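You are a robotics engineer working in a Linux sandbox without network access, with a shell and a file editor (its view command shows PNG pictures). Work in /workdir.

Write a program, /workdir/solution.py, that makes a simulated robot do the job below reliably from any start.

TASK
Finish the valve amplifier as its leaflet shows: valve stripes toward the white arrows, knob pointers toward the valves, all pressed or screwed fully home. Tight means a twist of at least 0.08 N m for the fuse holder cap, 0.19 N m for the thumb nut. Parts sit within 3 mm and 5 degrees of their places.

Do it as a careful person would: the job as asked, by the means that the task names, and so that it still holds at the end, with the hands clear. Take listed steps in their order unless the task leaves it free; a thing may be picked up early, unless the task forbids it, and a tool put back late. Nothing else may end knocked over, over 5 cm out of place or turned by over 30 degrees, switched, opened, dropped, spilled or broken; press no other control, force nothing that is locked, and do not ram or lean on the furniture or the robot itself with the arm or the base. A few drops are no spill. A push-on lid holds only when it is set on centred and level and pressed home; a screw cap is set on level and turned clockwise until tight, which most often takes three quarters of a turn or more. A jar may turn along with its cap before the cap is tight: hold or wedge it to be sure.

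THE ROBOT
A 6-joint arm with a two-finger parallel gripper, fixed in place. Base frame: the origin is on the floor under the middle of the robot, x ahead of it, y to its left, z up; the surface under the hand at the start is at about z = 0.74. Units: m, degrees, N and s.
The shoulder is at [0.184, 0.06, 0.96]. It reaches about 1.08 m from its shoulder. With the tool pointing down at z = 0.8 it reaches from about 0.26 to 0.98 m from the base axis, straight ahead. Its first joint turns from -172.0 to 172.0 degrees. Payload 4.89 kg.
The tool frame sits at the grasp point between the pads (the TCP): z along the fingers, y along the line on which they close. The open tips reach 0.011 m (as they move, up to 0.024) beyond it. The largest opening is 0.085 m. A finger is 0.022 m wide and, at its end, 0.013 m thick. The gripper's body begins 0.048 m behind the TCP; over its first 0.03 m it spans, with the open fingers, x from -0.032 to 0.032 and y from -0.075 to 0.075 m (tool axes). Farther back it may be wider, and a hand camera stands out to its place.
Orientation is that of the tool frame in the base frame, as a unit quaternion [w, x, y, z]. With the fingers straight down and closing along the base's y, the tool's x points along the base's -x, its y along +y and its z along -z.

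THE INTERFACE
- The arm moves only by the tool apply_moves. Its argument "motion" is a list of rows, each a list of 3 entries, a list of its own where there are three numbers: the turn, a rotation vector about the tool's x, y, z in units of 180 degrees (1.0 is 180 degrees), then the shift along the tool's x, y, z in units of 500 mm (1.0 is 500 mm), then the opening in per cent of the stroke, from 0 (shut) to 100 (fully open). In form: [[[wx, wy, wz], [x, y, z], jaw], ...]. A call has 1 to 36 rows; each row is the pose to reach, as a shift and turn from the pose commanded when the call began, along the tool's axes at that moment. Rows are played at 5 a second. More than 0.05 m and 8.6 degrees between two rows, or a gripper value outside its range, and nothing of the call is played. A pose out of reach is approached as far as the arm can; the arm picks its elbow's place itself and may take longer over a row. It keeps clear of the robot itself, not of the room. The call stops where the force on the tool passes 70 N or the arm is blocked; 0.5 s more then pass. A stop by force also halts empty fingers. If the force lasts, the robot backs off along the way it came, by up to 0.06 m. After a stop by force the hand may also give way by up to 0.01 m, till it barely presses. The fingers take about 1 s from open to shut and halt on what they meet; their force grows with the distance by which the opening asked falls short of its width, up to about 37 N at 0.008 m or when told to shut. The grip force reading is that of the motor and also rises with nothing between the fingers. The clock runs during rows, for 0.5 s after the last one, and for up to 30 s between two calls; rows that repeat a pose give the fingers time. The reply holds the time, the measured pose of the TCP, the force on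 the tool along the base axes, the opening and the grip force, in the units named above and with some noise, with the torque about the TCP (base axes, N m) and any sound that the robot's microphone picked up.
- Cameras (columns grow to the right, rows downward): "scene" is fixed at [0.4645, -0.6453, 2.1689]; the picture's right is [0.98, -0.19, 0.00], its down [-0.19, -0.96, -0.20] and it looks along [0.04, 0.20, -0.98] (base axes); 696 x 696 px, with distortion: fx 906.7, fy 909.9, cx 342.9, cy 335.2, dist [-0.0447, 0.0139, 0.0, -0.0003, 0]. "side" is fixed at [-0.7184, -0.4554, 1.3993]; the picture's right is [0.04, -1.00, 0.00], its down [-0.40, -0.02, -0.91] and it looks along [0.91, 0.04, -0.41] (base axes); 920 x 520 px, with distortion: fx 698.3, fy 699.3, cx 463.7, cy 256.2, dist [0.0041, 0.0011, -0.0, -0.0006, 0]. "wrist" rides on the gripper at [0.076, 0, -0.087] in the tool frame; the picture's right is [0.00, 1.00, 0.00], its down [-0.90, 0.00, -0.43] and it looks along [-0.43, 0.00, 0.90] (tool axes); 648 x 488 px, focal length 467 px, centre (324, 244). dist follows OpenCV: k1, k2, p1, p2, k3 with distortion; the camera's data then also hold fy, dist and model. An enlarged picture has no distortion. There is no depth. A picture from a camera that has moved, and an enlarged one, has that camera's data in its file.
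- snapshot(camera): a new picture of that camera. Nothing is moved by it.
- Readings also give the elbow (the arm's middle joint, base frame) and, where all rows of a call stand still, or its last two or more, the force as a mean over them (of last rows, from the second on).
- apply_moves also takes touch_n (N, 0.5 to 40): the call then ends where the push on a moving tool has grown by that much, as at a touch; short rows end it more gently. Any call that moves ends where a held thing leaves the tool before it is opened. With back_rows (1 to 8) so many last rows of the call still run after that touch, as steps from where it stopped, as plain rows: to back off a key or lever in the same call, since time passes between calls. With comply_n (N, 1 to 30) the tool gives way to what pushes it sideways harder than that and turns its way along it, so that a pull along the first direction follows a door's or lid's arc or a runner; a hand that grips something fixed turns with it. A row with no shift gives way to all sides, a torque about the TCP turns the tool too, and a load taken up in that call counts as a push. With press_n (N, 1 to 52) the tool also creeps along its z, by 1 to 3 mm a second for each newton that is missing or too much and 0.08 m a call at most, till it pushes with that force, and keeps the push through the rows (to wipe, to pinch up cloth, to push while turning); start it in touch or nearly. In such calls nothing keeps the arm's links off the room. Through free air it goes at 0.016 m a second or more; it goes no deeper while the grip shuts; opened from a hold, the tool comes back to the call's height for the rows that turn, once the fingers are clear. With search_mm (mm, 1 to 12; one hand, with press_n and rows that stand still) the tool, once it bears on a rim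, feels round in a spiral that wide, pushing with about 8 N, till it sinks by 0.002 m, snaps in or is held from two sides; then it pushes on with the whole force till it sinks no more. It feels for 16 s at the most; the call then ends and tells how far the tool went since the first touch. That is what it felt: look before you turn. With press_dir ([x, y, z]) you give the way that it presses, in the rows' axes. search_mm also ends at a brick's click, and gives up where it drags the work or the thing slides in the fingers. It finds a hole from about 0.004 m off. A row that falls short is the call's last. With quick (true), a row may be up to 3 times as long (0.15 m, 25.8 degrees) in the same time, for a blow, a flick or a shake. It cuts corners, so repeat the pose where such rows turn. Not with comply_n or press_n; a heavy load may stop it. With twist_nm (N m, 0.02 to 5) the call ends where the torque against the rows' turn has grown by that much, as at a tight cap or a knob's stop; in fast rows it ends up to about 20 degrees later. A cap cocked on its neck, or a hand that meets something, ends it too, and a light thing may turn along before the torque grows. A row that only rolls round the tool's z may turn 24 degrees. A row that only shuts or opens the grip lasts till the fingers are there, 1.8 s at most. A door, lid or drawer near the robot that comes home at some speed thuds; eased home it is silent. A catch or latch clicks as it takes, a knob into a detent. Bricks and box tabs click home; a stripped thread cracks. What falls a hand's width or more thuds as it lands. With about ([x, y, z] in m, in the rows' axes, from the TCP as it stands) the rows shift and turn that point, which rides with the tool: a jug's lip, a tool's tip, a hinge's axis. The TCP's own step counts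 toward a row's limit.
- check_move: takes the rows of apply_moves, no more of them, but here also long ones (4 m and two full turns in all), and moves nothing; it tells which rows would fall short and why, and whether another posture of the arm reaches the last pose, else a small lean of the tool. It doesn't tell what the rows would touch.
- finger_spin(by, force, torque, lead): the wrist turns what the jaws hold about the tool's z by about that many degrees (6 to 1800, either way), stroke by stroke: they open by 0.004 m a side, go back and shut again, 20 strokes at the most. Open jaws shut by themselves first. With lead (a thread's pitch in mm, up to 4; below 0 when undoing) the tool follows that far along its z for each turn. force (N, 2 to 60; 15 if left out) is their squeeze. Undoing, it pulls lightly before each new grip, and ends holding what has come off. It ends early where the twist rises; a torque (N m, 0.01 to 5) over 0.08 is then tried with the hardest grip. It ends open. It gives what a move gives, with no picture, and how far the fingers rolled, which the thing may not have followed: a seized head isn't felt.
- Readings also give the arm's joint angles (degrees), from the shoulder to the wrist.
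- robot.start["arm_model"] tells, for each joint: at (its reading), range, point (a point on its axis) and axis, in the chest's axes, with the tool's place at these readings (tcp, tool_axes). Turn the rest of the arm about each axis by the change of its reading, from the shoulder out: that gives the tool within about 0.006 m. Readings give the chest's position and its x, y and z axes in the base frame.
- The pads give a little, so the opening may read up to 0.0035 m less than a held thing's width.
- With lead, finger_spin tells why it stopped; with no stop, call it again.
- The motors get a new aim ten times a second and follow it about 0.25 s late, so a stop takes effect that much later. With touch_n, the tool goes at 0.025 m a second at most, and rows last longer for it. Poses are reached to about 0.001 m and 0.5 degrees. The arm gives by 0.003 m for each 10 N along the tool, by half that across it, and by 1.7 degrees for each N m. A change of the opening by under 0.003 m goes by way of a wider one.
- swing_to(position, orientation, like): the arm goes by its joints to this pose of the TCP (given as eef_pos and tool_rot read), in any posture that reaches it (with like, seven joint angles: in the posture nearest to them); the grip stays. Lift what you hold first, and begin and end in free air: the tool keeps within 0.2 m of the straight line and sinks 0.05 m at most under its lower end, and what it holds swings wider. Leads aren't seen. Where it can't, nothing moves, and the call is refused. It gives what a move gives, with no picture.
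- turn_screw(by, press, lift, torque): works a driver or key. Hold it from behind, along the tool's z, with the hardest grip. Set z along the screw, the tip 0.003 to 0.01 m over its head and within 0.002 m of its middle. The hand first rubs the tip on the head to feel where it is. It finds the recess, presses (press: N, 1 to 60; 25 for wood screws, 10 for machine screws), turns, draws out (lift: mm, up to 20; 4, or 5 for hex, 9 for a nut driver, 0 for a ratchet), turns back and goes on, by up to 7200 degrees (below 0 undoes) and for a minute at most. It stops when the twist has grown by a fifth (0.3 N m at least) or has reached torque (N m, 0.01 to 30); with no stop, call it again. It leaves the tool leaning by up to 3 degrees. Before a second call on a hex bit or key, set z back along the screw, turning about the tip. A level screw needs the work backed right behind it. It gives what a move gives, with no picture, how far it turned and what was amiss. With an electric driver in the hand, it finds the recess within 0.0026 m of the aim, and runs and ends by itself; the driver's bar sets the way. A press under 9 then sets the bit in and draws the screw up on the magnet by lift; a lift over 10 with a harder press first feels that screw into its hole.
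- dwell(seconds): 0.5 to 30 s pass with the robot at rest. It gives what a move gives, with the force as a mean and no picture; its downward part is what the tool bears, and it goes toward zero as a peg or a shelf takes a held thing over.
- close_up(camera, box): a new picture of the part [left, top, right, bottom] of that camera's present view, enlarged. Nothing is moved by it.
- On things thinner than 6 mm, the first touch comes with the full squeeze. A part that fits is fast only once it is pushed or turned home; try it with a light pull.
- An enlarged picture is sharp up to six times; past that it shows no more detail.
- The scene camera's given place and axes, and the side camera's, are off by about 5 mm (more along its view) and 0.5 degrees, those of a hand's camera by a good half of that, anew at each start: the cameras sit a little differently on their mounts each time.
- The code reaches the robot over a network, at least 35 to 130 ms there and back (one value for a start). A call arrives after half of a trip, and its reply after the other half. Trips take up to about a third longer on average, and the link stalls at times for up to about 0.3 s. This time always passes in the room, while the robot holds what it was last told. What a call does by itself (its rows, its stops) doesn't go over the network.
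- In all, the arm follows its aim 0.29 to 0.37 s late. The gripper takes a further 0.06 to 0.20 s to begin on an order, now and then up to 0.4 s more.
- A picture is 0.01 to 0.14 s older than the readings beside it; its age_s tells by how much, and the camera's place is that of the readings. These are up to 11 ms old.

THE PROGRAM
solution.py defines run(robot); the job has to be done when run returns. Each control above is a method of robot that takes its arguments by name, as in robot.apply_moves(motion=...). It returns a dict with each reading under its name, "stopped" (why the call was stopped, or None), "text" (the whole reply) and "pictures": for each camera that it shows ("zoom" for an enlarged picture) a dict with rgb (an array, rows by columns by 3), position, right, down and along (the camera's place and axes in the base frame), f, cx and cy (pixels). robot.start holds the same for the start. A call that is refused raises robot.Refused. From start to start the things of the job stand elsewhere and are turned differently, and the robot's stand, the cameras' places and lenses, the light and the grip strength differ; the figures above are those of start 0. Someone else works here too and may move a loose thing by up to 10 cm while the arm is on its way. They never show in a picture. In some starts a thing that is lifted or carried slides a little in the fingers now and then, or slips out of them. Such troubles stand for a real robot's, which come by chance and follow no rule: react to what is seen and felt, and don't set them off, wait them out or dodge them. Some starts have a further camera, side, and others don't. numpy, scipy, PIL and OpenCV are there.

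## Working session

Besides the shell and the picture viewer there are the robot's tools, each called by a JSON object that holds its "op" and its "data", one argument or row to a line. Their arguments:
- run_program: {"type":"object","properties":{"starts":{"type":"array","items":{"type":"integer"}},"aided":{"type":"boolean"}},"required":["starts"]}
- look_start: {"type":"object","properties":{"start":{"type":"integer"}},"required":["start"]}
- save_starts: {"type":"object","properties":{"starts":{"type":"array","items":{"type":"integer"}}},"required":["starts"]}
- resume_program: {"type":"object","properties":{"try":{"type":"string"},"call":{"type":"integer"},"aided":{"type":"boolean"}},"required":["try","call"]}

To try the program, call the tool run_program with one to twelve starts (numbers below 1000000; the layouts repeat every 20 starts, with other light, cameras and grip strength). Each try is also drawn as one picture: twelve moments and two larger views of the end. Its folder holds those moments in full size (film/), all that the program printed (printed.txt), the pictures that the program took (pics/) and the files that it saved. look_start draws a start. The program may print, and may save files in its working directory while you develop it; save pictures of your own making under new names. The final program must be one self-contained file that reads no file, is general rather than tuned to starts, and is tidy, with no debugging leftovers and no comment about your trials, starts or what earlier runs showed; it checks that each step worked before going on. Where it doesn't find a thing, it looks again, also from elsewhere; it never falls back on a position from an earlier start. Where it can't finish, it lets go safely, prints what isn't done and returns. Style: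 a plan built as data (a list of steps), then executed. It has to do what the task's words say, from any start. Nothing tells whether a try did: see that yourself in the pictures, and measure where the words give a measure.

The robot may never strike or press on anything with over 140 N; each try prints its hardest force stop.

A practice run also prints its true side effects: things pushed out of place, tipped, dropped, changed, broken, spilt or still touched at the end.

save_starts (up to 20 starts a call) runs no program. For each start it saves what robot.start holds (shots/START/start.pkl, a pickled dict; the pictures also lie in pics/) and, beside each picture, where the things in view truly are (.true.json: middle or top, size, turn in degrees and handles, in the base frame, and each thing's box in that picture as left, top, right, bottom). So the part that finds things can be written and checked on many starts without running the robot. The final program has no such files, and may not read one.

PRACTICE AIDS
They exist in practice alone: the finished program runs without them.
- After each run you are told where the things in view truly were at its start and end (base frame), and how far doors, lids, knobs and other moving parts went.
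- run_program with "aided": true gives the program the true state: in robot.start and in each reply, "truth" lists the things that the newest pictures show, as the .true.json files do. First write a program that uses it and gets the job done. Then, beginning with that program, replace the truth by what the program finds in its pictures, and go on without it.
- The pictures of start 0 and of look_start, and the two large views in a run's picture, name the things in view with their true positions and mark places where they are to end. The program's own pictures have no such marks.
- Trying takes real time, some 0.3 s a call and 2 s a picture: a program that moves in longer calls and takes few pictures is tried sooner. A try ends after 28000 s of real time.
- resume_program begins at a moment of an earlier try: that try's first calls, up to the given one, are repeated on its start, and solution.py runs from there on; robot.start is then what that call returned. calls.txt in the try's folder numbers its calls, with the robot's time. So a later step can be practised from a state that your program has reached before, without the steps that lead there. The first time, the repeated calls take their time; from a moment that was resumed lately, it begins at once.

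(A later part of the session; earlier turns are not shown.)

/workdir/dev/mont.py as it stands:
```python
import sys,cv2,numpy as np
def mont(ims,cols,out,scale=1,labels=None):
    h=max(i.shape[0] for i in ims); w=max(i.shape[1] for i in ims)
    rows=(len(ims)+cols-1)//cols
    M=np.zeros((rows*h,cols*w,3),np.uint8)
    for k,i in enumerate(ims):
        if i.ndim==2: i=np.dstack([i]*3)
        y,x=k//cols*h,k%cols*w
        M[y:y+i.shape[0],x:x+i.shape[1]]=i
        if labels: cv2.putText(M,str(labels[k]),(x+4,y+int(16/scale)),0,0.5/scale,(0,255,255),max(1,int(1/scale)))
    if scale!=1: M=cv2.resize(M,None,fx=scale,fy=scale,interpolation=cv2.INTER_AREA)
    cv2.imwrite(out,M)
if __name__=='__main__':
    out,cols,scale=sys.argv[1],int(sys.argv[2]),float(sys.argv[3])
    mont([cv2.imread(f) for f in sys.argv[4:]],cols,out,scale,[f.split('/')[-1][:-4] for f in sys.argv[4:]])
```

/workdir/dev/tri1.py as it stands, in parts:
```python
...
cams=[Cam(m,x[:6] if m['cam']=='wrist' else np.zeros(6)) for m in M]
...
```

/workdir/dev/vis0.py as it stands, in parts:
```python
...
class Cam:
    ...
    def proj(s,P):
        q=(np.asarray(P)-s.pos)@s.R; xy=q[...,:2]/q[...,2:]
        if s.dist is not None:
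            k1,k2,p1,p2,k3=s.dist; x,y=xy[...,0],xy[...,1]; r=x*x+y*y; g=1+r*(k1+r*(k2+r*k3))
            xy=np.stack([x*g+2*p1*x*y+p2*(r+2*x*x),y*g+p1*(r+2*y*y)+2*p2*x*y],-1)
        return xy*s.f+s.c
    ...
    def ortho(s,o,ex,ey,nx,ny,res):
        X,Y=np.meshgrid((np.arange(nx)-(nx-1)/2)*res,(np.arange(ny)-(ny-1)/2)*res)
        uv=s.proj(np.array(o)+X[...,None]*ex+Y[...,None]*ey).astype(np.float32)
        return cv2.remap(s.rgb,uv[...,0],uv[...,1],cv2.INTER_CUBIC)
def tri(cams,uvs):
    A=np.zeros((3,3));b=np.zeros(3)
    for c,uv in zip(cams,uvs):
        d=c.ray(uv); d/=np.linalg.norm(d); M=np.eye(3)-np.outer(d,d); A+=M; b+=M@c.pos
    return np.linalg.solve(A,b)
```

View /tmp/a.png

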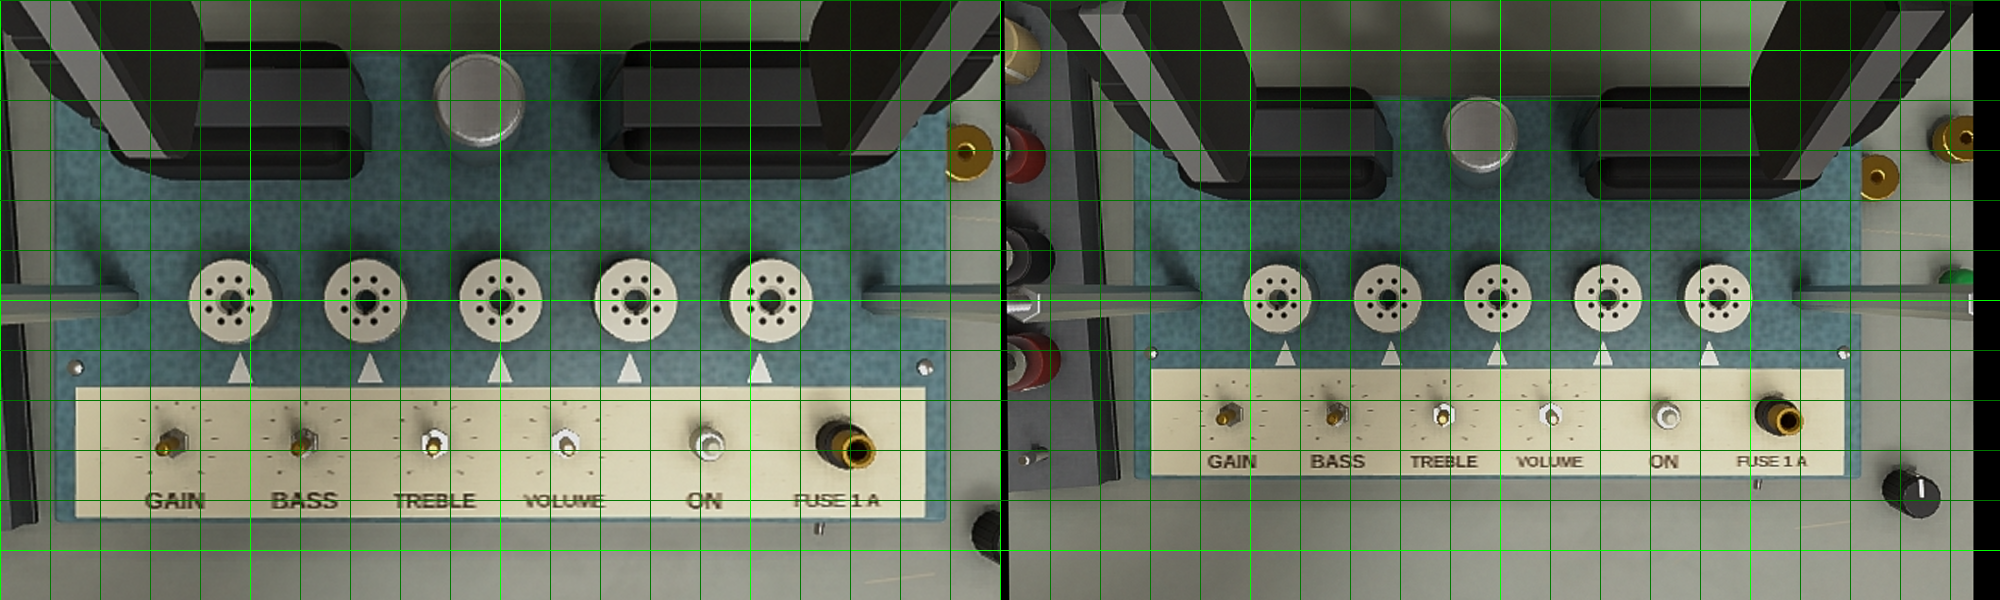

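```bash
cd /workdir; cat > dev/lib1.py <<'EOF'
import numpy as np, cv2, pickle, time
from scipy.spatial.transform import Rotation as Rot
np.set_printoptions(precision=1,suppress=True,linewidth=200)
_log=open('log.txt','w')
def LOG(*a): print(*a,file=_log,flush=True)
def q2R(q): return Rot.from_quat([q[1],q[2],q[3],q[0]]).as_matrix()
def rz(a): return Rot.from_euler('z',a,degrees=True).as_matrix()
def down(yaw,tilt=0):
    return rz(yaw)@np.diag([-1.,1,-1])@Rot.from_euler('y',tilt,degrees=True).as_matrix()
BIAS=np.array([.00077,.00041,.00015]); UP=np.array([0,0,1.])
C=np.array([0.5335,-0.3044,0.74]); CY=-97.186; Rc=rz(CY); BACK=CY+90
def W(x,y,z): return C+Rc@[x,y,z]/1000
class Arm:
    def __init__(s,robot):
        s.robot=robot; s.take(robot.start); s.cp=s.p.copy(); s.cR=s.R.copy(); s.jaw=100 if s.r['gripper_width']>.084 else 0; s.meta=[]; s.ref=None
    def take(s,r):
        s.r=r; s.p=np.array(r['eef_pos'])-BIAS; s.R=q2R(r['tool_rot']); s.f=np.array(r['contact_force'])
    def say(s,tag):
        r=s.r; extra=[l for l in r['text'].split('\n') if l.split(':')[0] not in ('clock','eef_pos','tool_rot','contact_force','wrist_torque','gripper_width','grip_force','joint angles','elbow','chest position','chest axes','mean force',"joints allow a turn about the tool's z of")]
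        ref=s.cp if s.ref is None else np.r_[s.ref[:2],0]
        LOG(tag,'t',r['clock'],'xy',(s.p-ref)[:2]*1000,'z %.1f'%(s.p[2]*1000-740),'cz %.1f'%(s.cp[2]*1000-740),'F',s.f,'T',r['wrist_torque'],'w',r['gripper_width'],r['grip_force'],r['stopped'] or '',extra or '')
    def move(s,p=None,R=None,jaw=None,step=0.045,hold=0,tag=None,slow=False,**kw):
        p=s.cp if p is None else np.array(p,float); R=s.cR if R is None else R
        if jaw is not None: s.jaw=jaw
        d=s.cR.T@(p-s.cp); w=Rot.from_matrix(s.cR.T@R).as_rotvec(degrees=True)
        n=max(1,int(np.ceil(max(np.linalg.norm(d)/step,np.linalg.norm(w)/8.3))))
        fr=[k/n for k in range(1,n+1)]
        if slow:
            L=np.linalg.norm(d); t=np.array([16,10,7,5,4,3,2,1,0])/1000; t=t[t<L]; n=max(1,int(np.ceil(max((L-t[0])/step,np.linalg.norm(w)/8.3))))
            fr=list(np.arange(1,n+1)/n*(1-t[0]/L))+list(1-t[1:]/L)
        rows=[[list(w*k/180),list(d*k/0.5),s.jaw] for k in fr]
        rows+=[rows[-1]]*hold
        r=s.robot.apply_moves(motion=rows,**kw); s.take(r)
        if r['stopped'] or 'press_n' in kw: s.cp=s.p-UP*s.f[2]*0.0003; s.cp[:2]=p[:2]; s.cR=R.copy()
        else: s.cp=p.copy(); s.cR=R.copy()
        if tag: s.say(tag)
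        return r
    def settle(s,p,tol=0.0006):
        for k in range(6):
            e=p-s.p
            if np.abs(e[:2]).max()<tol and abs(e[2])<0.0011: break
            c=s.cp+e*0.6; s.move(c); 
        s.off=s.cp-p; s.cp=np.array(p,float); s.say('settle%d'%k)
    def snap(s,tag,box=None,cam='wrist'):
        r=s.robot.snapshot(camera=cam) if box is None else s.robot.close_up(camera=cam,box=box)
        p=list(r['pictures'].values())[0]
        s.meta.append(dict(p,pos=s.r['eef_pos'],rot=s.r['tool_rot'],box=box,tag=tag,cam=cam,w=s.r['gripper_width']))
        pickle.dump(s.meta,open('meta.pkl','wb'))
    def over(s,p,head,z=1.0,jaw=None):
        s.ref=None
        if s.cp[2]<z-.001: s.move(np.r_[s.cp[:2],z])
        s.move(np.r_[p[:2],z],down(head),jaw); s.ref=np.array(p)
    def pick(s,xy,tip,head,dia,tag):
        LOG('== pick',tag)
        p=np.r_[xy,0.74+(tip+24)/1000]
        s.over(p,head,jaw=(dia+14)/.85)
        s.move(p+UP*0.06,slow=True,tag='pre'); s.snap(tag+' pre',[162,122,486,366])
        s.move(p,slow=True,tag='down',touch_n=8); s.settle(p)
        s.snap(tag+' open',[162,200,486,444])
        s.move(jaw=0,hold=3,tag='shut')
        s.snap(tag+' shut',[162,200,486,444])
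        s.move(p+UP*0.02,step=0.004,tag='lift')
        s.move(p+UP*0.1,tag='lift')
    def put(s,P,tcpz,head,first,tag,fmax=25,above=0.012):
        LOG('== put',tag,'expect',tcpz)
        p=np.r_[P[:2],0.74+tcpz/1000]
        s.over(p,head,1.04)
        q=p+UP*(first/1000+0.004)
        s.move(q,slow=True,tag='hover'); s.settle(q)
        s.snap(tag+' hover',[162,200,486,444])
        z=q[2]
        while z>p[2]-0.02:
            z-=0.002; s.move(np.r_[p[:2],z],hold=1,tag='in')
            if s.f[2]>fmax: break
        s.snap(tag+' in',[162,200,486,444])
    def pull(s):
        s.move(s.p,hold=1,tag='relax')
        for k in range(2): s.move(s.cp+UP*0.001,hold=1,tag='pull')
        s.move(s.cp-UP*0.002,hold=1,tag='back')
    def release(s,dia,tag):
        s.move(jaw=(dia+9)/.85,hold=2,tag='open'); s.move(s.cp+UP*0.06,step=0.02,tag='up'); s.snap(tag+' done')
EOF
cat dev/lib1.py > solution.py; cat >> solution.py <<'EOF'
def run(robot):
    a=Arm(robot)
    a.move(a.cp+UP*0.02)
    # name, xy, yaw, socket, height, dia
    for tag,xy,yaw,k,h,dia,th in (('short1',(.532,-.048),-78,0,64,30,20),('short2',(.644,-.053),-113,1,64,30,-30),('tall1',(.588,-.05),-118,2,86,32,-30),('tall2',(.756,-.059),-83,3,86,32,30),('rect',(.7,-.056),-63,4,98,42,20)):
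        th=-th
        # camera on the stripe side; th = turn of the heading from the stripe axis
        th={0:-55,1:45,2:45,3:-45,4:-55}[k]
        tip=h-36 if k<4 else 52
        a.pick(xy,20+tip,yaw+90+th,dia,tag)
        a.put(W(-104+52*k,0,0),76+tip+24,BACK+th,13,tag)
        a.pull(); a.release(dia,tag)
        if k==0: break
EOF
```

```text
(no output)
```

{"op": "run_program", "data": {
  "starts": [3]
}}

```text
start 3: the program ran to its end; ended at 53 s after 45 calls; force stops 0; side effects: none; picture: runs/007_start3/film.png
truly, at the start (base frame, m): amplifier chassis middle [0.539, -0.305, 0.841], turned -97.0 degrees; fuse middle [0.48, -0.045, 0.76], turned -93.0 degrees; valve guard middle [0.549, 0.069, 0.747], turned -4.0 degrees; short preamp valve middle [0.532, -0.048, 0.785], turned -78.0 degrees; valve shield can middle [0.581, -0.643, 0.782], turned -94.0 degrees; short preamp valve middle [0.644, -0.053, 0.785], turned -113.0 degrees; valve shield can middle [0.695, -0.551, 0.782], turned -117.0 degrees; tall power valve middle [0.588, -0.05, 0.796], turned -118.0 degrees; tall power valve middle [0.756, -0.059, 0.796], turned -83.0 degrees; bulbous rectifier valve middle [0.7, -0.056, 0.802], turned -63.0 degrees; pointer knob middle [0.522, -0.631, 0.749], turned -57.0 degrees; pointer knob middle [0.394, -0.524, 0.749], turned -93.0 degrees; pointer knob middle [0.44, -0.591, 0.749], turned -103.0 degrees; pointer knob middle [0.414, -0.659, 0.749], turned -52.0 degrees; lamp jewel middle [0.507, -0.566, 0.75], turned -63.0 degrees; fuse holder cap middle [0.521, -0.688, 0.755], turned -109.0 degrees
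truly, at the end (base frame, m): amplifier chassis middle [0.539, -0.305, 0.841], turned -97.0 degrees; fuse middle [0.48, -0.045, 0.76], turned -93.0 degrees; valve guard middle [0.549, 0.069, 0.747], turned -4.0 degrees; short preamp valve middle [0.548, -0.201, 0.842], turned -97.0 degrees; valve shield can middle [0.581, -0.643, 0.782], turned -94.0 degrees; short preamp valve middle [0.644, -0.053, 0.785], turned -113.0 degrees; valve shield can middle [0.695, -0.551, 0.782], turned -117.0 degrees; tall power valve middle [0.588, -0.05, 0.796], turned -118.0 degrees; tall power valve middle [0.756, -0.059, 0.796], turned -83.0 degrees; bulbous rectifier valve middle [0.7, -0.056, 0.802], turned -63.0 degrees; pointer knob middle [0.522, -0.631, 0.749], turned -57.0 degrees; pointer knob middle [0.394, -0.524, 0.749], turned -93.0 degrees; pointer knob middle [0.44, -0.591, 0.749], turned -103.0 degrees; pointer knob middle [0.414, -0.659, 0.749], turned -52.0 degrees; lamp jewel middle [0.507, -0.566, 0.75], turned -63.0 degrees; fuse holder cap middle [0.521, -0.688, 0.755], turned -109.0 degrees
```

```bash
cd /workdir; cat > dev/show.py <<'EOF'
import sys,pickle,glob,os
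sys.path.insert(0,os.path.dirname(__file__))
from mont import mont
d=sorted(glob.glob('/workdir/runs/*'))[-1] if sys.argv[1]=='last' else glob.glob('/workdir/runs/%s_*'%sys.argv[1])[0]
M=pickle.load(open(d+'/meta.pkl','rb')); pats=sys.argv[4:]
I=[i for i,m in enumerate(M) if not pats or any(p in m['tag'] for p in pats)]
mont([M[i]['rgb'][...,::-1] for i in I],int(sys.argv[2]),'/tmp/a.png',float(sys.argv[3]),['%d %s'%(i,M[i]['tag']) for i in I])
EOF
d=$(ls -d runs/* | tail -1); cat $d/log.txt; python3 dev/show.py last 3 0.8
```

```text
== pick short1
pre t 5.7 xy [ 0.4 -0.5] z 132.7 cz 132.0 F [-0.5  0.2  1. ] T [-0.03, 0.03, -0.02] w 0.0441 0.1  
down t 9.9 xy [0.6 0.2] z 72.0 cz 72.0 F [ 0.3 -0.2 -0.9] T [0.0, -0.02, 0.0] w 0.0441 0.0  
settle1 t 10.8 xy [0.5 0.1] z 72.0 cz 72.0 F [-1.  -0.5  0. ] T [0.0, 0.01, -0.02] w 0.0441 0.0  
shut t 12.9 xy [0.5 0.1] z 72.1 cz 72.0 F [ 1.3  0.  -0.3] T [-0.04, 0.01, 0.0] w 0.0281 20.5  
lift t 14.9 xy [-0.3 -0.9] z 92.9 cz 92.0 F [ 0.   0.2 -0.6] T [0.01, -0.05, 0.01] w 0.0281 21.2  
lift t 16.0 xy [3.4 0.3] z 171.5 cz 172.0 F [ 0.1  0.2 -0.4] T [0.03, 0.0, 0.01] w 0.0281 20.8  
== put short1 expect 128
hover t 22.0 xy [-0.9 -0.2] z 144.4 cz 145.0 F [ 0.9  0.1 -0.9] T [0.02, 0.01, 0.02] w 0.0281 20.4  
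settle3 t 24.6 xy [-0.1  0. ] z 145.0 cz 145.0 F [0.7 0.5 0.1] T [0.01, -0.01, 0.0] w 0.0281 21.3  
in t 25.8 xy [0.7 0.1] z 142.8 cz 143.0 F [0.2 0.7 0.1] T [0.01, 0.01, 0.01] w 0.0281 21.2  
in t 26.9 xy [-0.2 -0.1] z 141.8 cz 141.0 F [-0.3  0.6 -1. ] T [-0.06, 0.02, 0.0] w 0.0281 21.2  
in t 28.0 xy [-0.3  0.2] z 139.8 cz 139.0 F [0.  0.  0.3] T [-0.01, -0.02, 0.04] w 0.0281 20.4  
in t 29.1 xy [-0.1 -0.4] z 138.0 cz 137.0 F [ 0.3 -0.3  2.1] T [-0.03, 0.06, -0.04] w 0.0281 20.1  
in t 30.1 xy [-0.1 -0.5] z 136.9 cz 135.0 F [0.9 0.  4.5] T [0.0, -0.09, -0.01] w 0.0281 21.1  
in t 31.2 xy [-0.2 -0.5] z 134.7 cz 133.0 F [-0.1  0.2  4.1] T [0.02, 0.02, -0.01] w 0.0281 20.6  
in t 32.3 xy [ 0.1 -0.3] z 133.8 cz 131.0 F [-2.3 -0.5  7.4] T [-0.02, 0.1, 0.0] w 0.0281 20.6  
in t 33.4 xy [-0.2 -0.5] z 132.9 cz 129.0 F [-0.2  1.1 10.3] T [0.04, 0.02, 0.0] w 0.0281 21.1  
in t 34.4 xy [ 0.  -0.2] z 132.1 cz 127.0 F [-1.4 -0.9 12. ] T [0.0, 0.13, 0.0] w 0.0281 20.6  
in t 35.5 xy [ 0.2 -0.4] z 130.0 cz 125.0 F [-1.7  1.2  9.9] T [0.11, 0.13, 0.0] w 0.0281 20.7  
in t 36.6 xy [ 0.3 -0.3] z 128.2 cz 123.0 F [-1.6 -0.4 10.3] T [-0.01, 0.18, 0.02] w 0.0281 21.3  ['heard: snap']
in t 37.7 xy [ 0.3 -0.3] z 128.2 cz 121.0 F [-2.8 -0.4 15.3] T [0.03, 0.19, 0.0] w 0.0281 21.0  
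in t 38.7 xy [ 0.8 -0.8] z 127.8 cz 119.0 F [-4.5  1.3 19.4] T [0.05, 0.19, -0.03] w 0.0281 20.9  
in t 39.8 xy [ 0.8 -1.1] z 126.2 cz 117.0 F [-4.1  0.5 20.5] T [0.01, 0.14, -0.03] w 0.0281 20.9  
in t 40.9 xy [ 0.8 -1.5] z 123.6 cz 115.0 F [-3.  -0.4 19.6] T [0.01, 0.14, 0.01] w 0.0281 20.9  
in t 42.0 xy [ 1.1 -1.8] z 121.6 cz 113.0 F [-6.6  0.1 20.2] T [0.0, 0.25, 0.0] w 0.0281 20.9  
in t 43.0 xy [ 1.2 -2. ] z 119.6 cz 111.0 F [-4.1 -4.5 21. ] T [-0.05, 0.18, -0.01] w 0.0281 21.0  
in t 44.1 xy [ 1.2 -2. ] z 116.5 cz 109.0 F [-3.1 -3.1 18.3] T [-0.02, 0.23, 0.01] w 0.0281 21.3  
in t 45.2 xy [ 1.3 -2.2] z 115.4 cz 107.0 F [-1.5 -2.4 20.3] T [-0.03, 0.1, 0.0] w 0.0281 21.2  
relax t 46.4 xy [ 1.5 -2.4] z 115.5 cz 115.4 F [-3.5  0.3  0.6] T [-0.08, 0.04, -0.03] w 0.0281 20.7  
pull t 47.4 xy [ 1.5 -2.4] z 115.5 cz 116.4 F [-2.5 -0.6  0.7] T [-0.04, 0.04, -0.03] w 0.0281 21.0  
pull t 48.5 xy [ 1.6 -2.3] z 115.5 cz 117.4 F [-1.8 -3.2 -2.6] T [-0.15, 0.04, 0.02] w 0.0281 20.3  
back t 49.6 xy [ 1.6 -2.4] z 115.5 cz 115.4 F [-3.1 -0.1  3.6] T [-0.03, 0.08, -0.03] w 0.0281 21.3  
open t 51.5 xy [ 1.5 -2.4] z 115.5 cz 115.4 F [ 0.1 -0.6  0.1] T [0.0, 0.02, -0.04] w 0.0392 0.0  
up t 52.9 xy [ 2.  -1.9] z 174.2 cz 175.4 F [0.  0.1 0.5] T [0.02, 0.01, 0.0] w 0.0392 0.1  
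```

View /tmp/a.png

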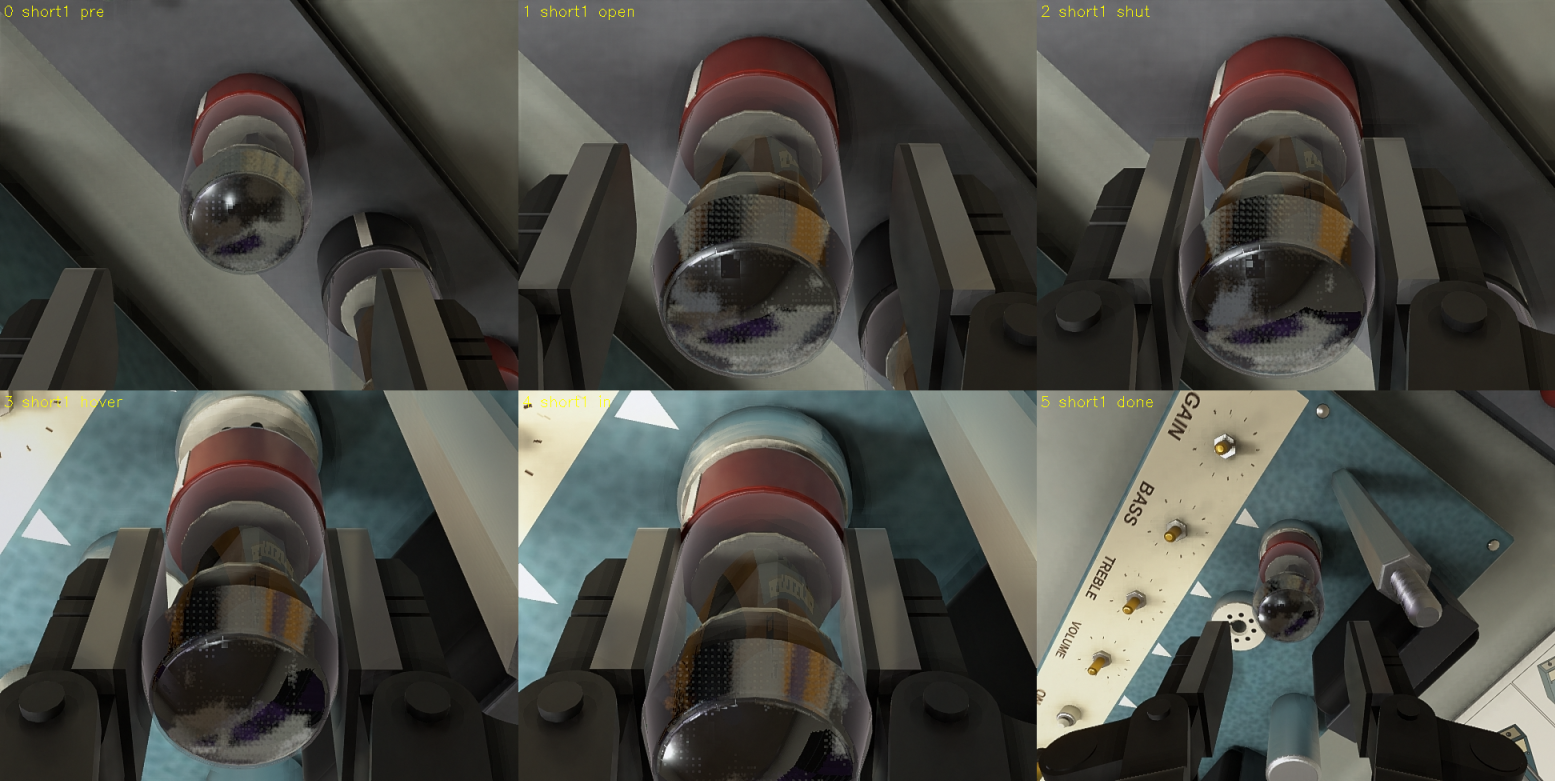

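```bash
cd /workdir/dev; cat > tri2.py <<'EOF'
from tri1 import *
def side(i,P,w,h,res=0.0001):
    c=cams[i]; P=np.array(P,float); d=P-c.pos; d[2]=0; d/=np.linalg.norm(d); ex=np.cross(d,[0,0,1])
    im=c.ortho(P,ex,np.array([0,0,-1.]),int(w/res),int(h/res),res)[...,::-1].copy()
    im=np.clip((im/255.)**0.7*255,0,255).astype(np.uint8)
    for z in np.arange(np.ceil((P[2]-h/2)*200),(P[2]+h/2)*200):
        y=int(round((P[2]-z/200)/res+im.shape[0]/2)); cv2.line(im,(0,y),(im.shape[1],y),(0,255,0),1); cv2.putText(im,'%d'%(z*5-740),(0,y),0,.4,(0,255,255))
    for k in range(-3,4):
        xx=int(im.shape[1]/2+k*0.005/res); cv2.line(im,(xx,0),(xx,im.shape[0]),(255,100,0),1)
    return im
def T2(*o):
    cs=[cams[i] for i,_,_ in o]; uv=[((u%486+.5)/.75-.5,(v%366+.5)/.75-.5) for _,u,v in o]
    P=tri(cs,uv); print(P,np.round([np.linalg.norm(c.proj(P)-u) for c,u in zip(cs,uv)],1)); return P
n1=T2((30,597,588),(23,1869,756)); n2=T2((30,789,543),(23,1872,940))
ims=[side(25,[.44,-.591,.752],.036,.05),side(27,[.507,-.566,.752],.036,.05),side(28,[.521,-.688,.755],.036,.05),side(30,n2,.036,.05),side(3,C+Rc@[.135,-.057,.072],.036,.05),side(3,C+Rc@[.082,-.057,.072],.036,.05),side(2,C+Rc@[-.13,-.057,.072],.036,.05)]
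c=cams[38]
im=c.ortho([.549,.069,.754],rz(-4)[:,0],-rz(-4)[:,1],1440,320,0.00025)[...,::-1].copy()
for k in range(-17,18): cv2.line(im,(720+k*40,0),(720+k*40,320),(0,255,0) if k%5==0 else (0,120,0),1); cv2.line(im,(0,160+k*40),(1440,160+k*40),(0,255,0) if k%5==0 else (0,120,0),1)
mont(ims,4,'/tmp/a.png'); a=cv2.imread('/tmp/a.png'); cv2.imwrite('/tmp/a.png',np.vstack([a,cv2.resize(im,(a.shape[1],320))]))
EOF
python3 tri2.py
```

```text
[ 0.5857 -0.5575  0.7394] [112.3 122. ]
[ 0.5696 -0.5391  0.7757] [109.6 119.3]
```

View /tmp/a.png

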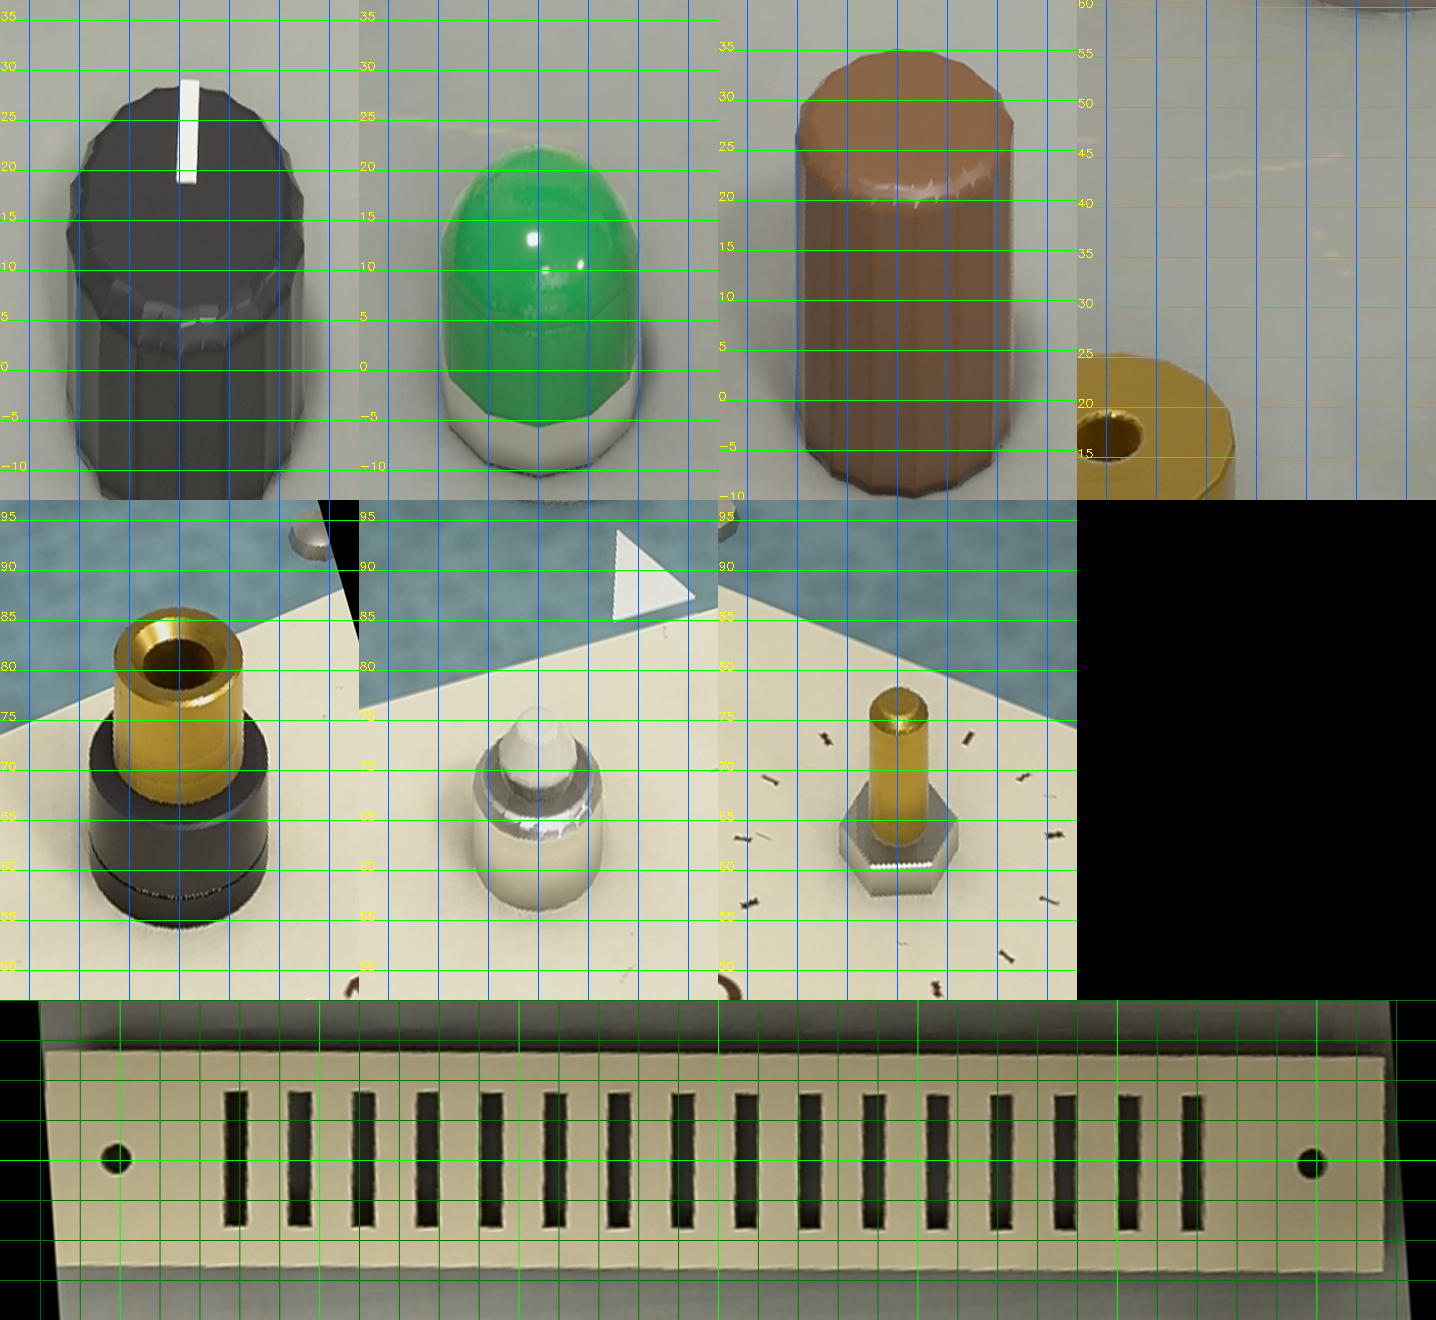

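```bash
cd /workdir/dev; sed -i 's/n1=T2((30,597,588),(23,1869,756)); n2=T2((30,789,543),(23,1872,940))/n1=T2((30,597,588),(23,1872,940)); n2=T2((30,789,543),(23,1869,756))/' tri2.py; python3 tri2.py; python3 -c "
import cv2; a=cv2.imread('/tmp/a.png'); cv2.imwrite('/tmp/b.png',a[:500,1080:])"
cd /workdir; python3 - <<'EOF'
s=open('dev/lib1.py').read()
s=s.replace("""z-=0.002; s.move(np.r_[p[:2],z],hold=1,tag='in')
            if s.f[2]>fmax: break""","""z-=0.002; s.move(np.r_[p[:2],z],hold=1,tag='in')
            if s.f[2]>fmax or 'heard' in s.r['text']: break""").replace("fmax=25","fmax=17").replace("for k in range(2): s.move(s.cp+UP*0.001,hold=1,tag='pull')","s.move(s.cp+UP*0.002,hold=1,tag='pull')")
open('dev/lib1.py','w').write(s)
EOF
cat dev/lib1.py > solution.py; cat >> solution.py <<'EOF'
def run(robot):
    a=Arm(robot)
    a.move(a.cp+UP*0.02)
    for tag,xy,yaw,k,h,dia in (('short1',(.532,-.048),-78,0,64,30),('short2',(.644,-.053),-113,1,64,30),('tall1',(.588,-.05),-118,2,86,32),('tall2',(.756,-.059),-83,3,86,32),('rect',(.7,-.056),-63,4,98,42)):
        th={0:45,1:-55,2:-35,3:45,4:35}[k]
        tip=h-36 if k<4 else 44
        a.pick(xy,20+tip,yaw+90+th,dia,tag)
        a.put(W(-104+52*k,0,0),76+tip+24,BACK+th,13,tag)
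        a.release(dia,tag)
    for k,xy in enumerate(((.581,-.643),(.695,-.551))):
        a.pick(xy,58,BACK,39,'can')
        p=W(-104+52*k,0,0); a.over(p,BACK+(70 if k==0 else 60),1.04)
        a.move(np.r_[p[:2],0.74+0.228],slow=True,tag='hi'); a.snap('can hi',[162,200,486,444])
        a.move(np.r_[p[:2],0.74+0.17],step=0.005,tag='mid',touch_n=5); a.snap('can mid',[162,200,486,444])
        z=a.cp[2]
        while z>0.74+0.13:
            z-=0.002; a.move(np.r_[p[:2],z],hold=1,tag='in')
            if a.f[2]>17 or 'heard' in a.r['text']: break
        a.release(39,'can')
    for k,(xy,yaw) in enumerate((((.522,-.631),-57),((.394,-.524),-93),((.44,-.591),-103),((.414,-.659),-52))):
        th=-15 if k==0 else 0
        a.pick(xy,3,yaw+90+th,24,'knob')
        a.put(W(-130+52*k,-57,0),65+3+24,BACK+th,11,'knob')
        a.release(24,'knob')
    a.pick((.507,-.566),3,BACK,20,'jewel')
    a.put(W(82,-57,0),62+3+24,BACK,14,'jewel')
    a.release(20,'jewel')
EOF
```

```text
[ 0.5884 -0.5763  0.7541] [0.1 0.1]
[ 0.5729 -0.5238  0.7543] [0.7 0.8]
```

{"op": "run_program", "data": {
  "starts": [3]
}}

```text
start 3: the program ran to its end; ended at 486 s after 373 calls; force stops 0; side effects: none; picture: runs/008_start3/film.png
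truly, at the start (base frame, m): amplifier chassis middle [0.539, -0.305, 0.841], turned -97.0 degrees; fuse middle [0.48, -0.045, 0.76], turned -93.0 degrees; valve guard middle [0.549, 0.069, 0.747], turned -4.0 degrees; short preamp valve middle [0.532, -0.048, 0.785], turned -78.0 degrees; valve shield can middle [0.581, -0.643, 0.782], turned -94.0 degrees; short preamp valve middle [0.644, -0.053, 0.785], turned -113.0 degrees; valve shield can middle [0.695, -0.551, 0.782], turned -117.0 degrees; tall power valve middle [0.588, -0.05, 0.796], turned -118.0 degrees; tall power valve middle [0.756, -0.059, 0.796], turned -83.0 degrees; bulbous rectifier valve middle [0.7, -0.056, 0.802], turned -63.0 degrees; pointer knob middle [0.522, -0.631, 0.749], turned -57.0 degrees; pointer knob middle [0.394, -0.524, 0.749], turned -93.0 degrees; pointer knob middle [0.44, -0.591, 0.749], turned -103.0 degrees; pointer knob middle [0.414, -0.659, 0.749], turned -52.0 degrees; lamp jewel middle [0.507, -0.566, 0.75], turned -63.0 degrees; fuse holder cap middle [0.521, -0.688, 0.755], turned -109.0 degrees
truly, at the end (base frame, m): amplifier chassis middle [0.539, -0.305, 0.841], turned -97.0 degrees; fuse middle [0.48, -0.045, 0.76], turned -93.0 degrees; valve guard middle [0.549, 0.069, 0.747], turned -4.0 degrees; short preamp valve middle [0.547, -0.201, 0.842], turned -97.0 degrees; valve shield can middle [0.547, -0.201, 0.844], turned -23.0 degrees; short preamp valve middle [0.541, -0.252, 0.842], turned -98.0 degrees; valve shield can middle [0.541, -0.252, 0.844], turned -56.0 degrees; tall power valve middle [0.534, -0.304, 0.853], turned -98.0 degrees; tall power valve middle [0.528, -0.356, 0.853], turned -97.0 degrees; bulbous rectifier valve middle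 [0.521, -0.408, 0.859], turned -99.0 degrees; pointer knob middle [0.494, -0.168, 0.815], turned -98.0 degrees; pointer knob middle [0.488, -0.22, 0.815], turned -97.0 degrees; pointer knob middle [0.481, -0.271, 0.815], turned -97.0 degrees; pointer knob middle [0.475, -0.323, 0.815], turned -81.0 degrees; lamp jewel middle [0.468, -0.378, 0.812], turned -63.0 degrees; fuse holder cap middle [0.521, -0.688, 0.755], turned -109.0 degrees
```

```bash
cd /workdir; d=$(ls -d runs/* | tail -1); grep -E '^(==|in|mid|hi|shut|down)' $d/log.txt | sed 's/ T \[[^]]*\]//; s/ t [0-9.]*//' | awk '/^in/{ if ($0 !~ /heard/) {n=split($0,a,"F \\["); split(a[2],b,"\\]"); m=split(b[1],c," "); if (c[m]<1.5) next}} {print}'; python3 dev/show.py last 5 0.6 hover 'can mid' 'can hi' 'jewel' 
```

```text
== pick short1
down xy [ 0.5 -0.4] z 72.0 cz 72.0 F [ 0.3 -0.2 -0.9] w 0.0441 0.0  
shut xy [ 0.5 -0.4] z 72.1 cz 72.0 F [-0.1  0.3  0.8] w 0.0283 20.8  
== put short1 expect 128
in xy [0.1 0.3] z 138.0 cz 137.0 F [-1.7  0.6  2.2] w 0.0283 20.7  
in xy [0.2 0.2] z 137.0 cz 135.0 F [-0.6 -0.1  5.7] w 0.0283 20.6  
in xy [0.1 0.2] z 134.6 cz 133.0 F [-0.5  0.6  3.7] w 0.0283 20.1  
in xy [0.1 0.2] z 133.8 cz 131.0 F [0.5 0.6 7.5] w 0.0283 21.1  
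in xy [ 0.1 -0.1] z 133.0 cz 129.0 F [-1.5  1.1  9.7] w 0.0283 21.4  
in xy [0.4 0.2] z 132.4 cz 127.0 F [-3.   1.9 12.7] w 0.0283 20.6  
in xy [0.  0.2] z 129.1 cz 125.0 F [ 0.4  1.3 10.3] w 0.0283 21.1  ['heard: snap']
== pick short2
down xy [-0.3 -0.5] z 87.9 cz 87.4 F [ 0.2 -0.5  1.6] w 0.0444 1.3 stopped in row 4: the force on the tool changed by as much as was asked; the commanded pose now lies on the row's line, as far along as the tool got ["stopped in row 4: the force on the tool changed by as much as was asked; the commanded pose now lies on the row's line, as far along as the tool got"]
shut xy [ 0.  -0.6] z 71.5 cz 72.0 F [0.5 1.3 0.1] w 0.028 20.8  
== put short2 expect 128
in xy [ 0.2 -0.1] z 137.7 cz 137.0 F [-0.9 -2.1  1.8] w 0.028 20.2  
in xy [0.2 0.2] z 137.0 cz 135.0 F [-1.  -3.6  2.1] w 0.028 20.4  
in xy [ 0.1 -0.2] z 135.9 cz 133.0 F [-0.4 -0.8  4.2] w 0.028 21.5  
in xy [0.2 0.3] z 134.0 cz 131.0 F [-1.9 -2.5  3. ] w 0.028 20.6  
in xy [ 0.1 -0.2] z 133.0 cz 129.0 F [-1.6 -0.1  6.3] w 0.028 20.8  
in xy [ 0.  -0.2] z 132.1 cz 127.0 F [-2.4  0.6  9.6] w 0.028 21.0  
in xy [ 0.3 -0.3] z 131.4 cz 125.0 F [-2.1  1.4 12.6] w 0.028 20.2  
in xy [ 0.3 -0.2] z 127.5 cz 123.0 F [-1.9  0.2 11.5] w 0.028 20.8  ['heard: snap']
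== pick tall1
down xy [-1.5  0.8] z 94.9 cz 94.0 F [-0.1 -0.9 -0.2] w 0.0461 0.1  
shut xy [ 0.6 -0.1] z 93.9 cz 94.0 F [ 0.9 -0.4 -0.6] w 0.0312 21.0  
== put tall1 expect 150
in xy [ 0.5 -0.7] z 159.4 cz 159.0 F [0.4 1.2 2.5] w 0.0312 20.8  
in xy [ 0.5 -0.8] z 158.4 cz 157.0 F [ 0.1 -0.1  3.7] w 0.0312 20.8  
in xy [ 0.6 -0.7] z 156.1 cz 155.0 F [-0.3  0.1  3.8] w 0.0312 20.5  
in xy [ 0.5 -0.8] z 155.6 cz 153.0 F [-0.5  0.5  5.7] w 0.0312 21.4  
in xy [ 0.6 -0.8] z 154.4 cz 151.0 F [-0.7  0.8  9.6] w 0.0312 20.7  
in xy [ 0.7 -0.9] z 154.0 cz 149.0 F [-0.6  1.6 11.1] w 0.0312 20.5  
in xy [ 0.6 -1. ] z 151.4 cz 147.0 F [-1.4  0.2 10. ] w 0.0312 20.9  
in xy [ 1.1 -0.9] z 149.8 cz 145.0 F [-0.9 -0.1 12.2] w 0.0312 21.1  ['heard: snap']
== pick tall2
down xy [ 0.6 -0.7] z 93.1 cz 94.0 F [ 0.   0.4 -0.4] w 0.0464 0.0  
shut xy [-0.5  0.3] z 94.2 cz 94.0 F [-0.1 -0.3  0.3] w 0.0313 21.0  
== put tall2 expect 150
in xy [ 0.3 -0.1] z 159.9 cz 159.0 F [ 1.5 -0.1  2.5] w 0.0313 20.8  
in xy [ 0.  -0.1] z 158.1 cz 157.0 F [ 1.9 -0.3  3. ] w 0.0313 21.3  
in xy [ 0.  -0.1] z 156.6 cz 155.0 F [1.4 0.2 4.1] w 0.0313 20.8  
in xy [ 0.3 -0.1] z 156.0 cz 153.0 F [0.6 1.  6.1] w 0.0313 21.0  
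in xy [0.1 0.2] z 155.1 cz 151.0 F [1.1 0.5 9.2] w 0.0313 21.1  
in xy [-0.1 -0.2] z 154.2 cz 149.0 F [ 2.   1.1 10.4] w 0.0313 20.8  
in xy [-0.1 -0.2] z 151.0 cz 147.0 F [1.6 1.7 9.9] w 0.0313 21.0  ['heard: snap']
== pick rect
down xy [-0.8 -0.1] z 88.9 cz 88.0 F [-0.5  0.1  0.3] w 0.0562 0.0  
shut xy [ 0.1 -0. ] z 87.9 cz 88.0 F [-0.2  0.2  0.5] w 0.0409 21.0  
== put rect expect 144
in xy [1.5 0.3] z 153.9 cz 153.0 F [-0.5  3.2  2.3] w 0.0409 20.2  
in xy [1.4 0.2] z 152.6 cz 151.0 F [-1.1  4.   4.1] w 0.0409 21.1  
in xy [1.2 0.1] z 150.1 cz 149.0 F [-1.3  3.7  3.7] w 0.0409 21.0  
in xy [1.  0.4] z 149.7 cz 147.0 F [-1.6  3.   6.1] w 0.0409 21.3  
in xy [1.3 0.1] z 148.9 cz 145.0 F [-1.   1.8  8.2] w 0.0409 20.7  
in xy [ 1.4 -0.3] z 147.6 cz 143.0 F [-1.7  3.1 11.5] w 0.0409 20.6  
in xy [ 1.8 -1.2] z 144.5 cz 141.0 F [-1.5  2.7 10. ] w 0.0409 21.1  ['heard: snap']
== pick can
down xy [ 1.1 -0.4] z 81.6 cz 82.0 F [-0.1  0.3 -0.5] w 0.0533 0.0  
shut xy [-0.2  0.5] z 81.8 cz 82.0 F [ 0.  -0.7  0.1] w 0.0398 20.5  
hi xy [0.2 0. ] z 228.2 cz 228.0 F [-0.1 -0.3 -0.4] w 0.0398 20.6  
mid xy [ 1.3 -0.1] z 169.1 cz 170.0 F [-0.1 -0.3 -0.7] w 0.0398 21.1  
in xy [0.2 0. ] z 156.4 cz 156.0 F [0.2 0.8 2.1] w 0.0398 20.6  
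in xy [0.6 0.7] z 147.4 cz 148.0 F [-1.3  1.9  0.8] w 0.0398 20.4  ['heard: snap']
== pick can
down xy [ 1.  -0.7] z 82.2 cz 82.0 F [-0.6 -0.5 -0.1] w 0.0536 0.1  
shut xy [ 0.  -0.3] z 81.9 cz 82.0 F [0.4 0.  0.1] w 0.0378 20.6  
hi xy [0.2 0.1] z 227.9 cz 228.0 F [ 0.7 -0.9 -0.6] w 0.0378 20.3  
mid xy [-1.2 -0.3] z 170.0 cz 170.0 F [-0.3 -0.1 -0.2] w 0.0378 19.9  
in xy [0.4 0.4] z 143.9 cz 144.0 F [2.6 0.2 2.5] w 0.0378 20.4  ['heard: snap']
== pick knob
down xy [-0.8  0.3] z 26.6 cz 27.0 F [-0.8 -0.9 -0.5] w 0.038 0.0  
shut xy [0.  0.1] z 26.9 cz 27.0 F [ 0.3 -0.3 -0.4] w 0.0235 21.1  
== put knob expect 92
in xy [ 1.3 -0.5] z 91.5 cz 89.0 F [0.3 0.  6.3] w 0.0235 21.0  ['heard: snap']
== pick knob
down xy [ 0.9 -1.3] z 28.0 cz 27.0 F [-0.4 -0.1 -0.6] w 0.0375 0.1  
shut xy [-0.1 -0.3] z 27.0 cz 27.0 F [-0.2  0.8  0.8] w 0.024 20.7  
== put knob expect 92
in xy [ 0.3 -0.2] z 92.2 cz 91.0 F [0.1 0.4 1. ] w 0.024 21.1  ['heard: snap']
== pick knob
down xy [0.  0.1] z 28.1 cz 27.0 F [ 0.7 -0.7  0.4] w 0.0381 0.0  
shut xy [-0.1  0.3] z 27.2 cz 27.0 F [ 0.  -0.5  0.4] w 0.024 20.8  
== put knob expect 92
in xy [-0.9 -0.3] z 103.0 cz 103.0 F [ 0.6 -0.5  1.5] w 0.024 20.8  
in xy [-0.5 -0.6] z 102.6 cz 101.0 F [2.7 1.8 5.4] w 0.024 21.0  
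in xy [ 0.2 -0.4] z 102.0 cz 99.0 F [1.3 1.  2.5] w 0.024 20.4  
in xy [ 0.2 -0.2] z 93.6 cz 93.0 F [0.2 0.9 2.1] w 0.024 20.9  
in xy [ 0.  -0.2] z 93.5 cz 91.0 F [ 2.3 -0.8  2. ] w 0.024 20.8  
in xy [ 0.4 -0. ] z 92.5 cz 89.0 F [ 0.9 -1.1  7.5] w 0.024 20.7  ['heard: snap']
== pick knob
down xy [ 0.9 -1.7] z 26.8 cz 27.0 F [ 0.2 -0.4  0.1] w 0.0378 0.0  
shut xy [-0.1  0.2] z 26.7 cz 27.0 F [ 0.3 -0.6 -0.5] w 0.0239 21.1  
== put knob expect 92
in xy [0.6 0.1] z 93.9 cz 93.0 F [ 3.5 -0.6  1.5] w 0.0239 21.1  
in xy [ 0.8 -0.1] z 91.5 cz 89.0 F [ 4.4 -2.5  4.2] w 0.0239 20.9  ['heard: snap']
== pick jewel
down xy [ 0.5 -0.1] z 26.6 cz 27.0 F [-0.5 -0.6  0.2] w 0.0335 0.0  
shut xy [0.5 0.1] z 25.7 cz 27.0 F [-0.9  0.1 -0.4] w 0.0198 20.7  
== put jewel expect 89
in xy [0.3 0.4] z 93.9 cz 91.0 F [ 0.4 -0.2  2.3] w 0.0198 20.7  
in xy [1.1 0.3] z 89.8 cz 87.0 F [-0.9 -0.5  3. ] w 0.0198 20.9  
in xy [1.2 0. ] z 89.2 cz 85.0 F [-2.1  0.9  7.5] w 0.0198 20.5  
in xy [1.  0.1] z 88.9 cz 83.0 F [ 0.6  0.9 10.4] w 0.0198 20.7  
in xy [1.  0.2] z 87.9 cz 81.0 F [-4.7  4.1 14.5] w 0.0198 20.5  ['heard: snap']
```

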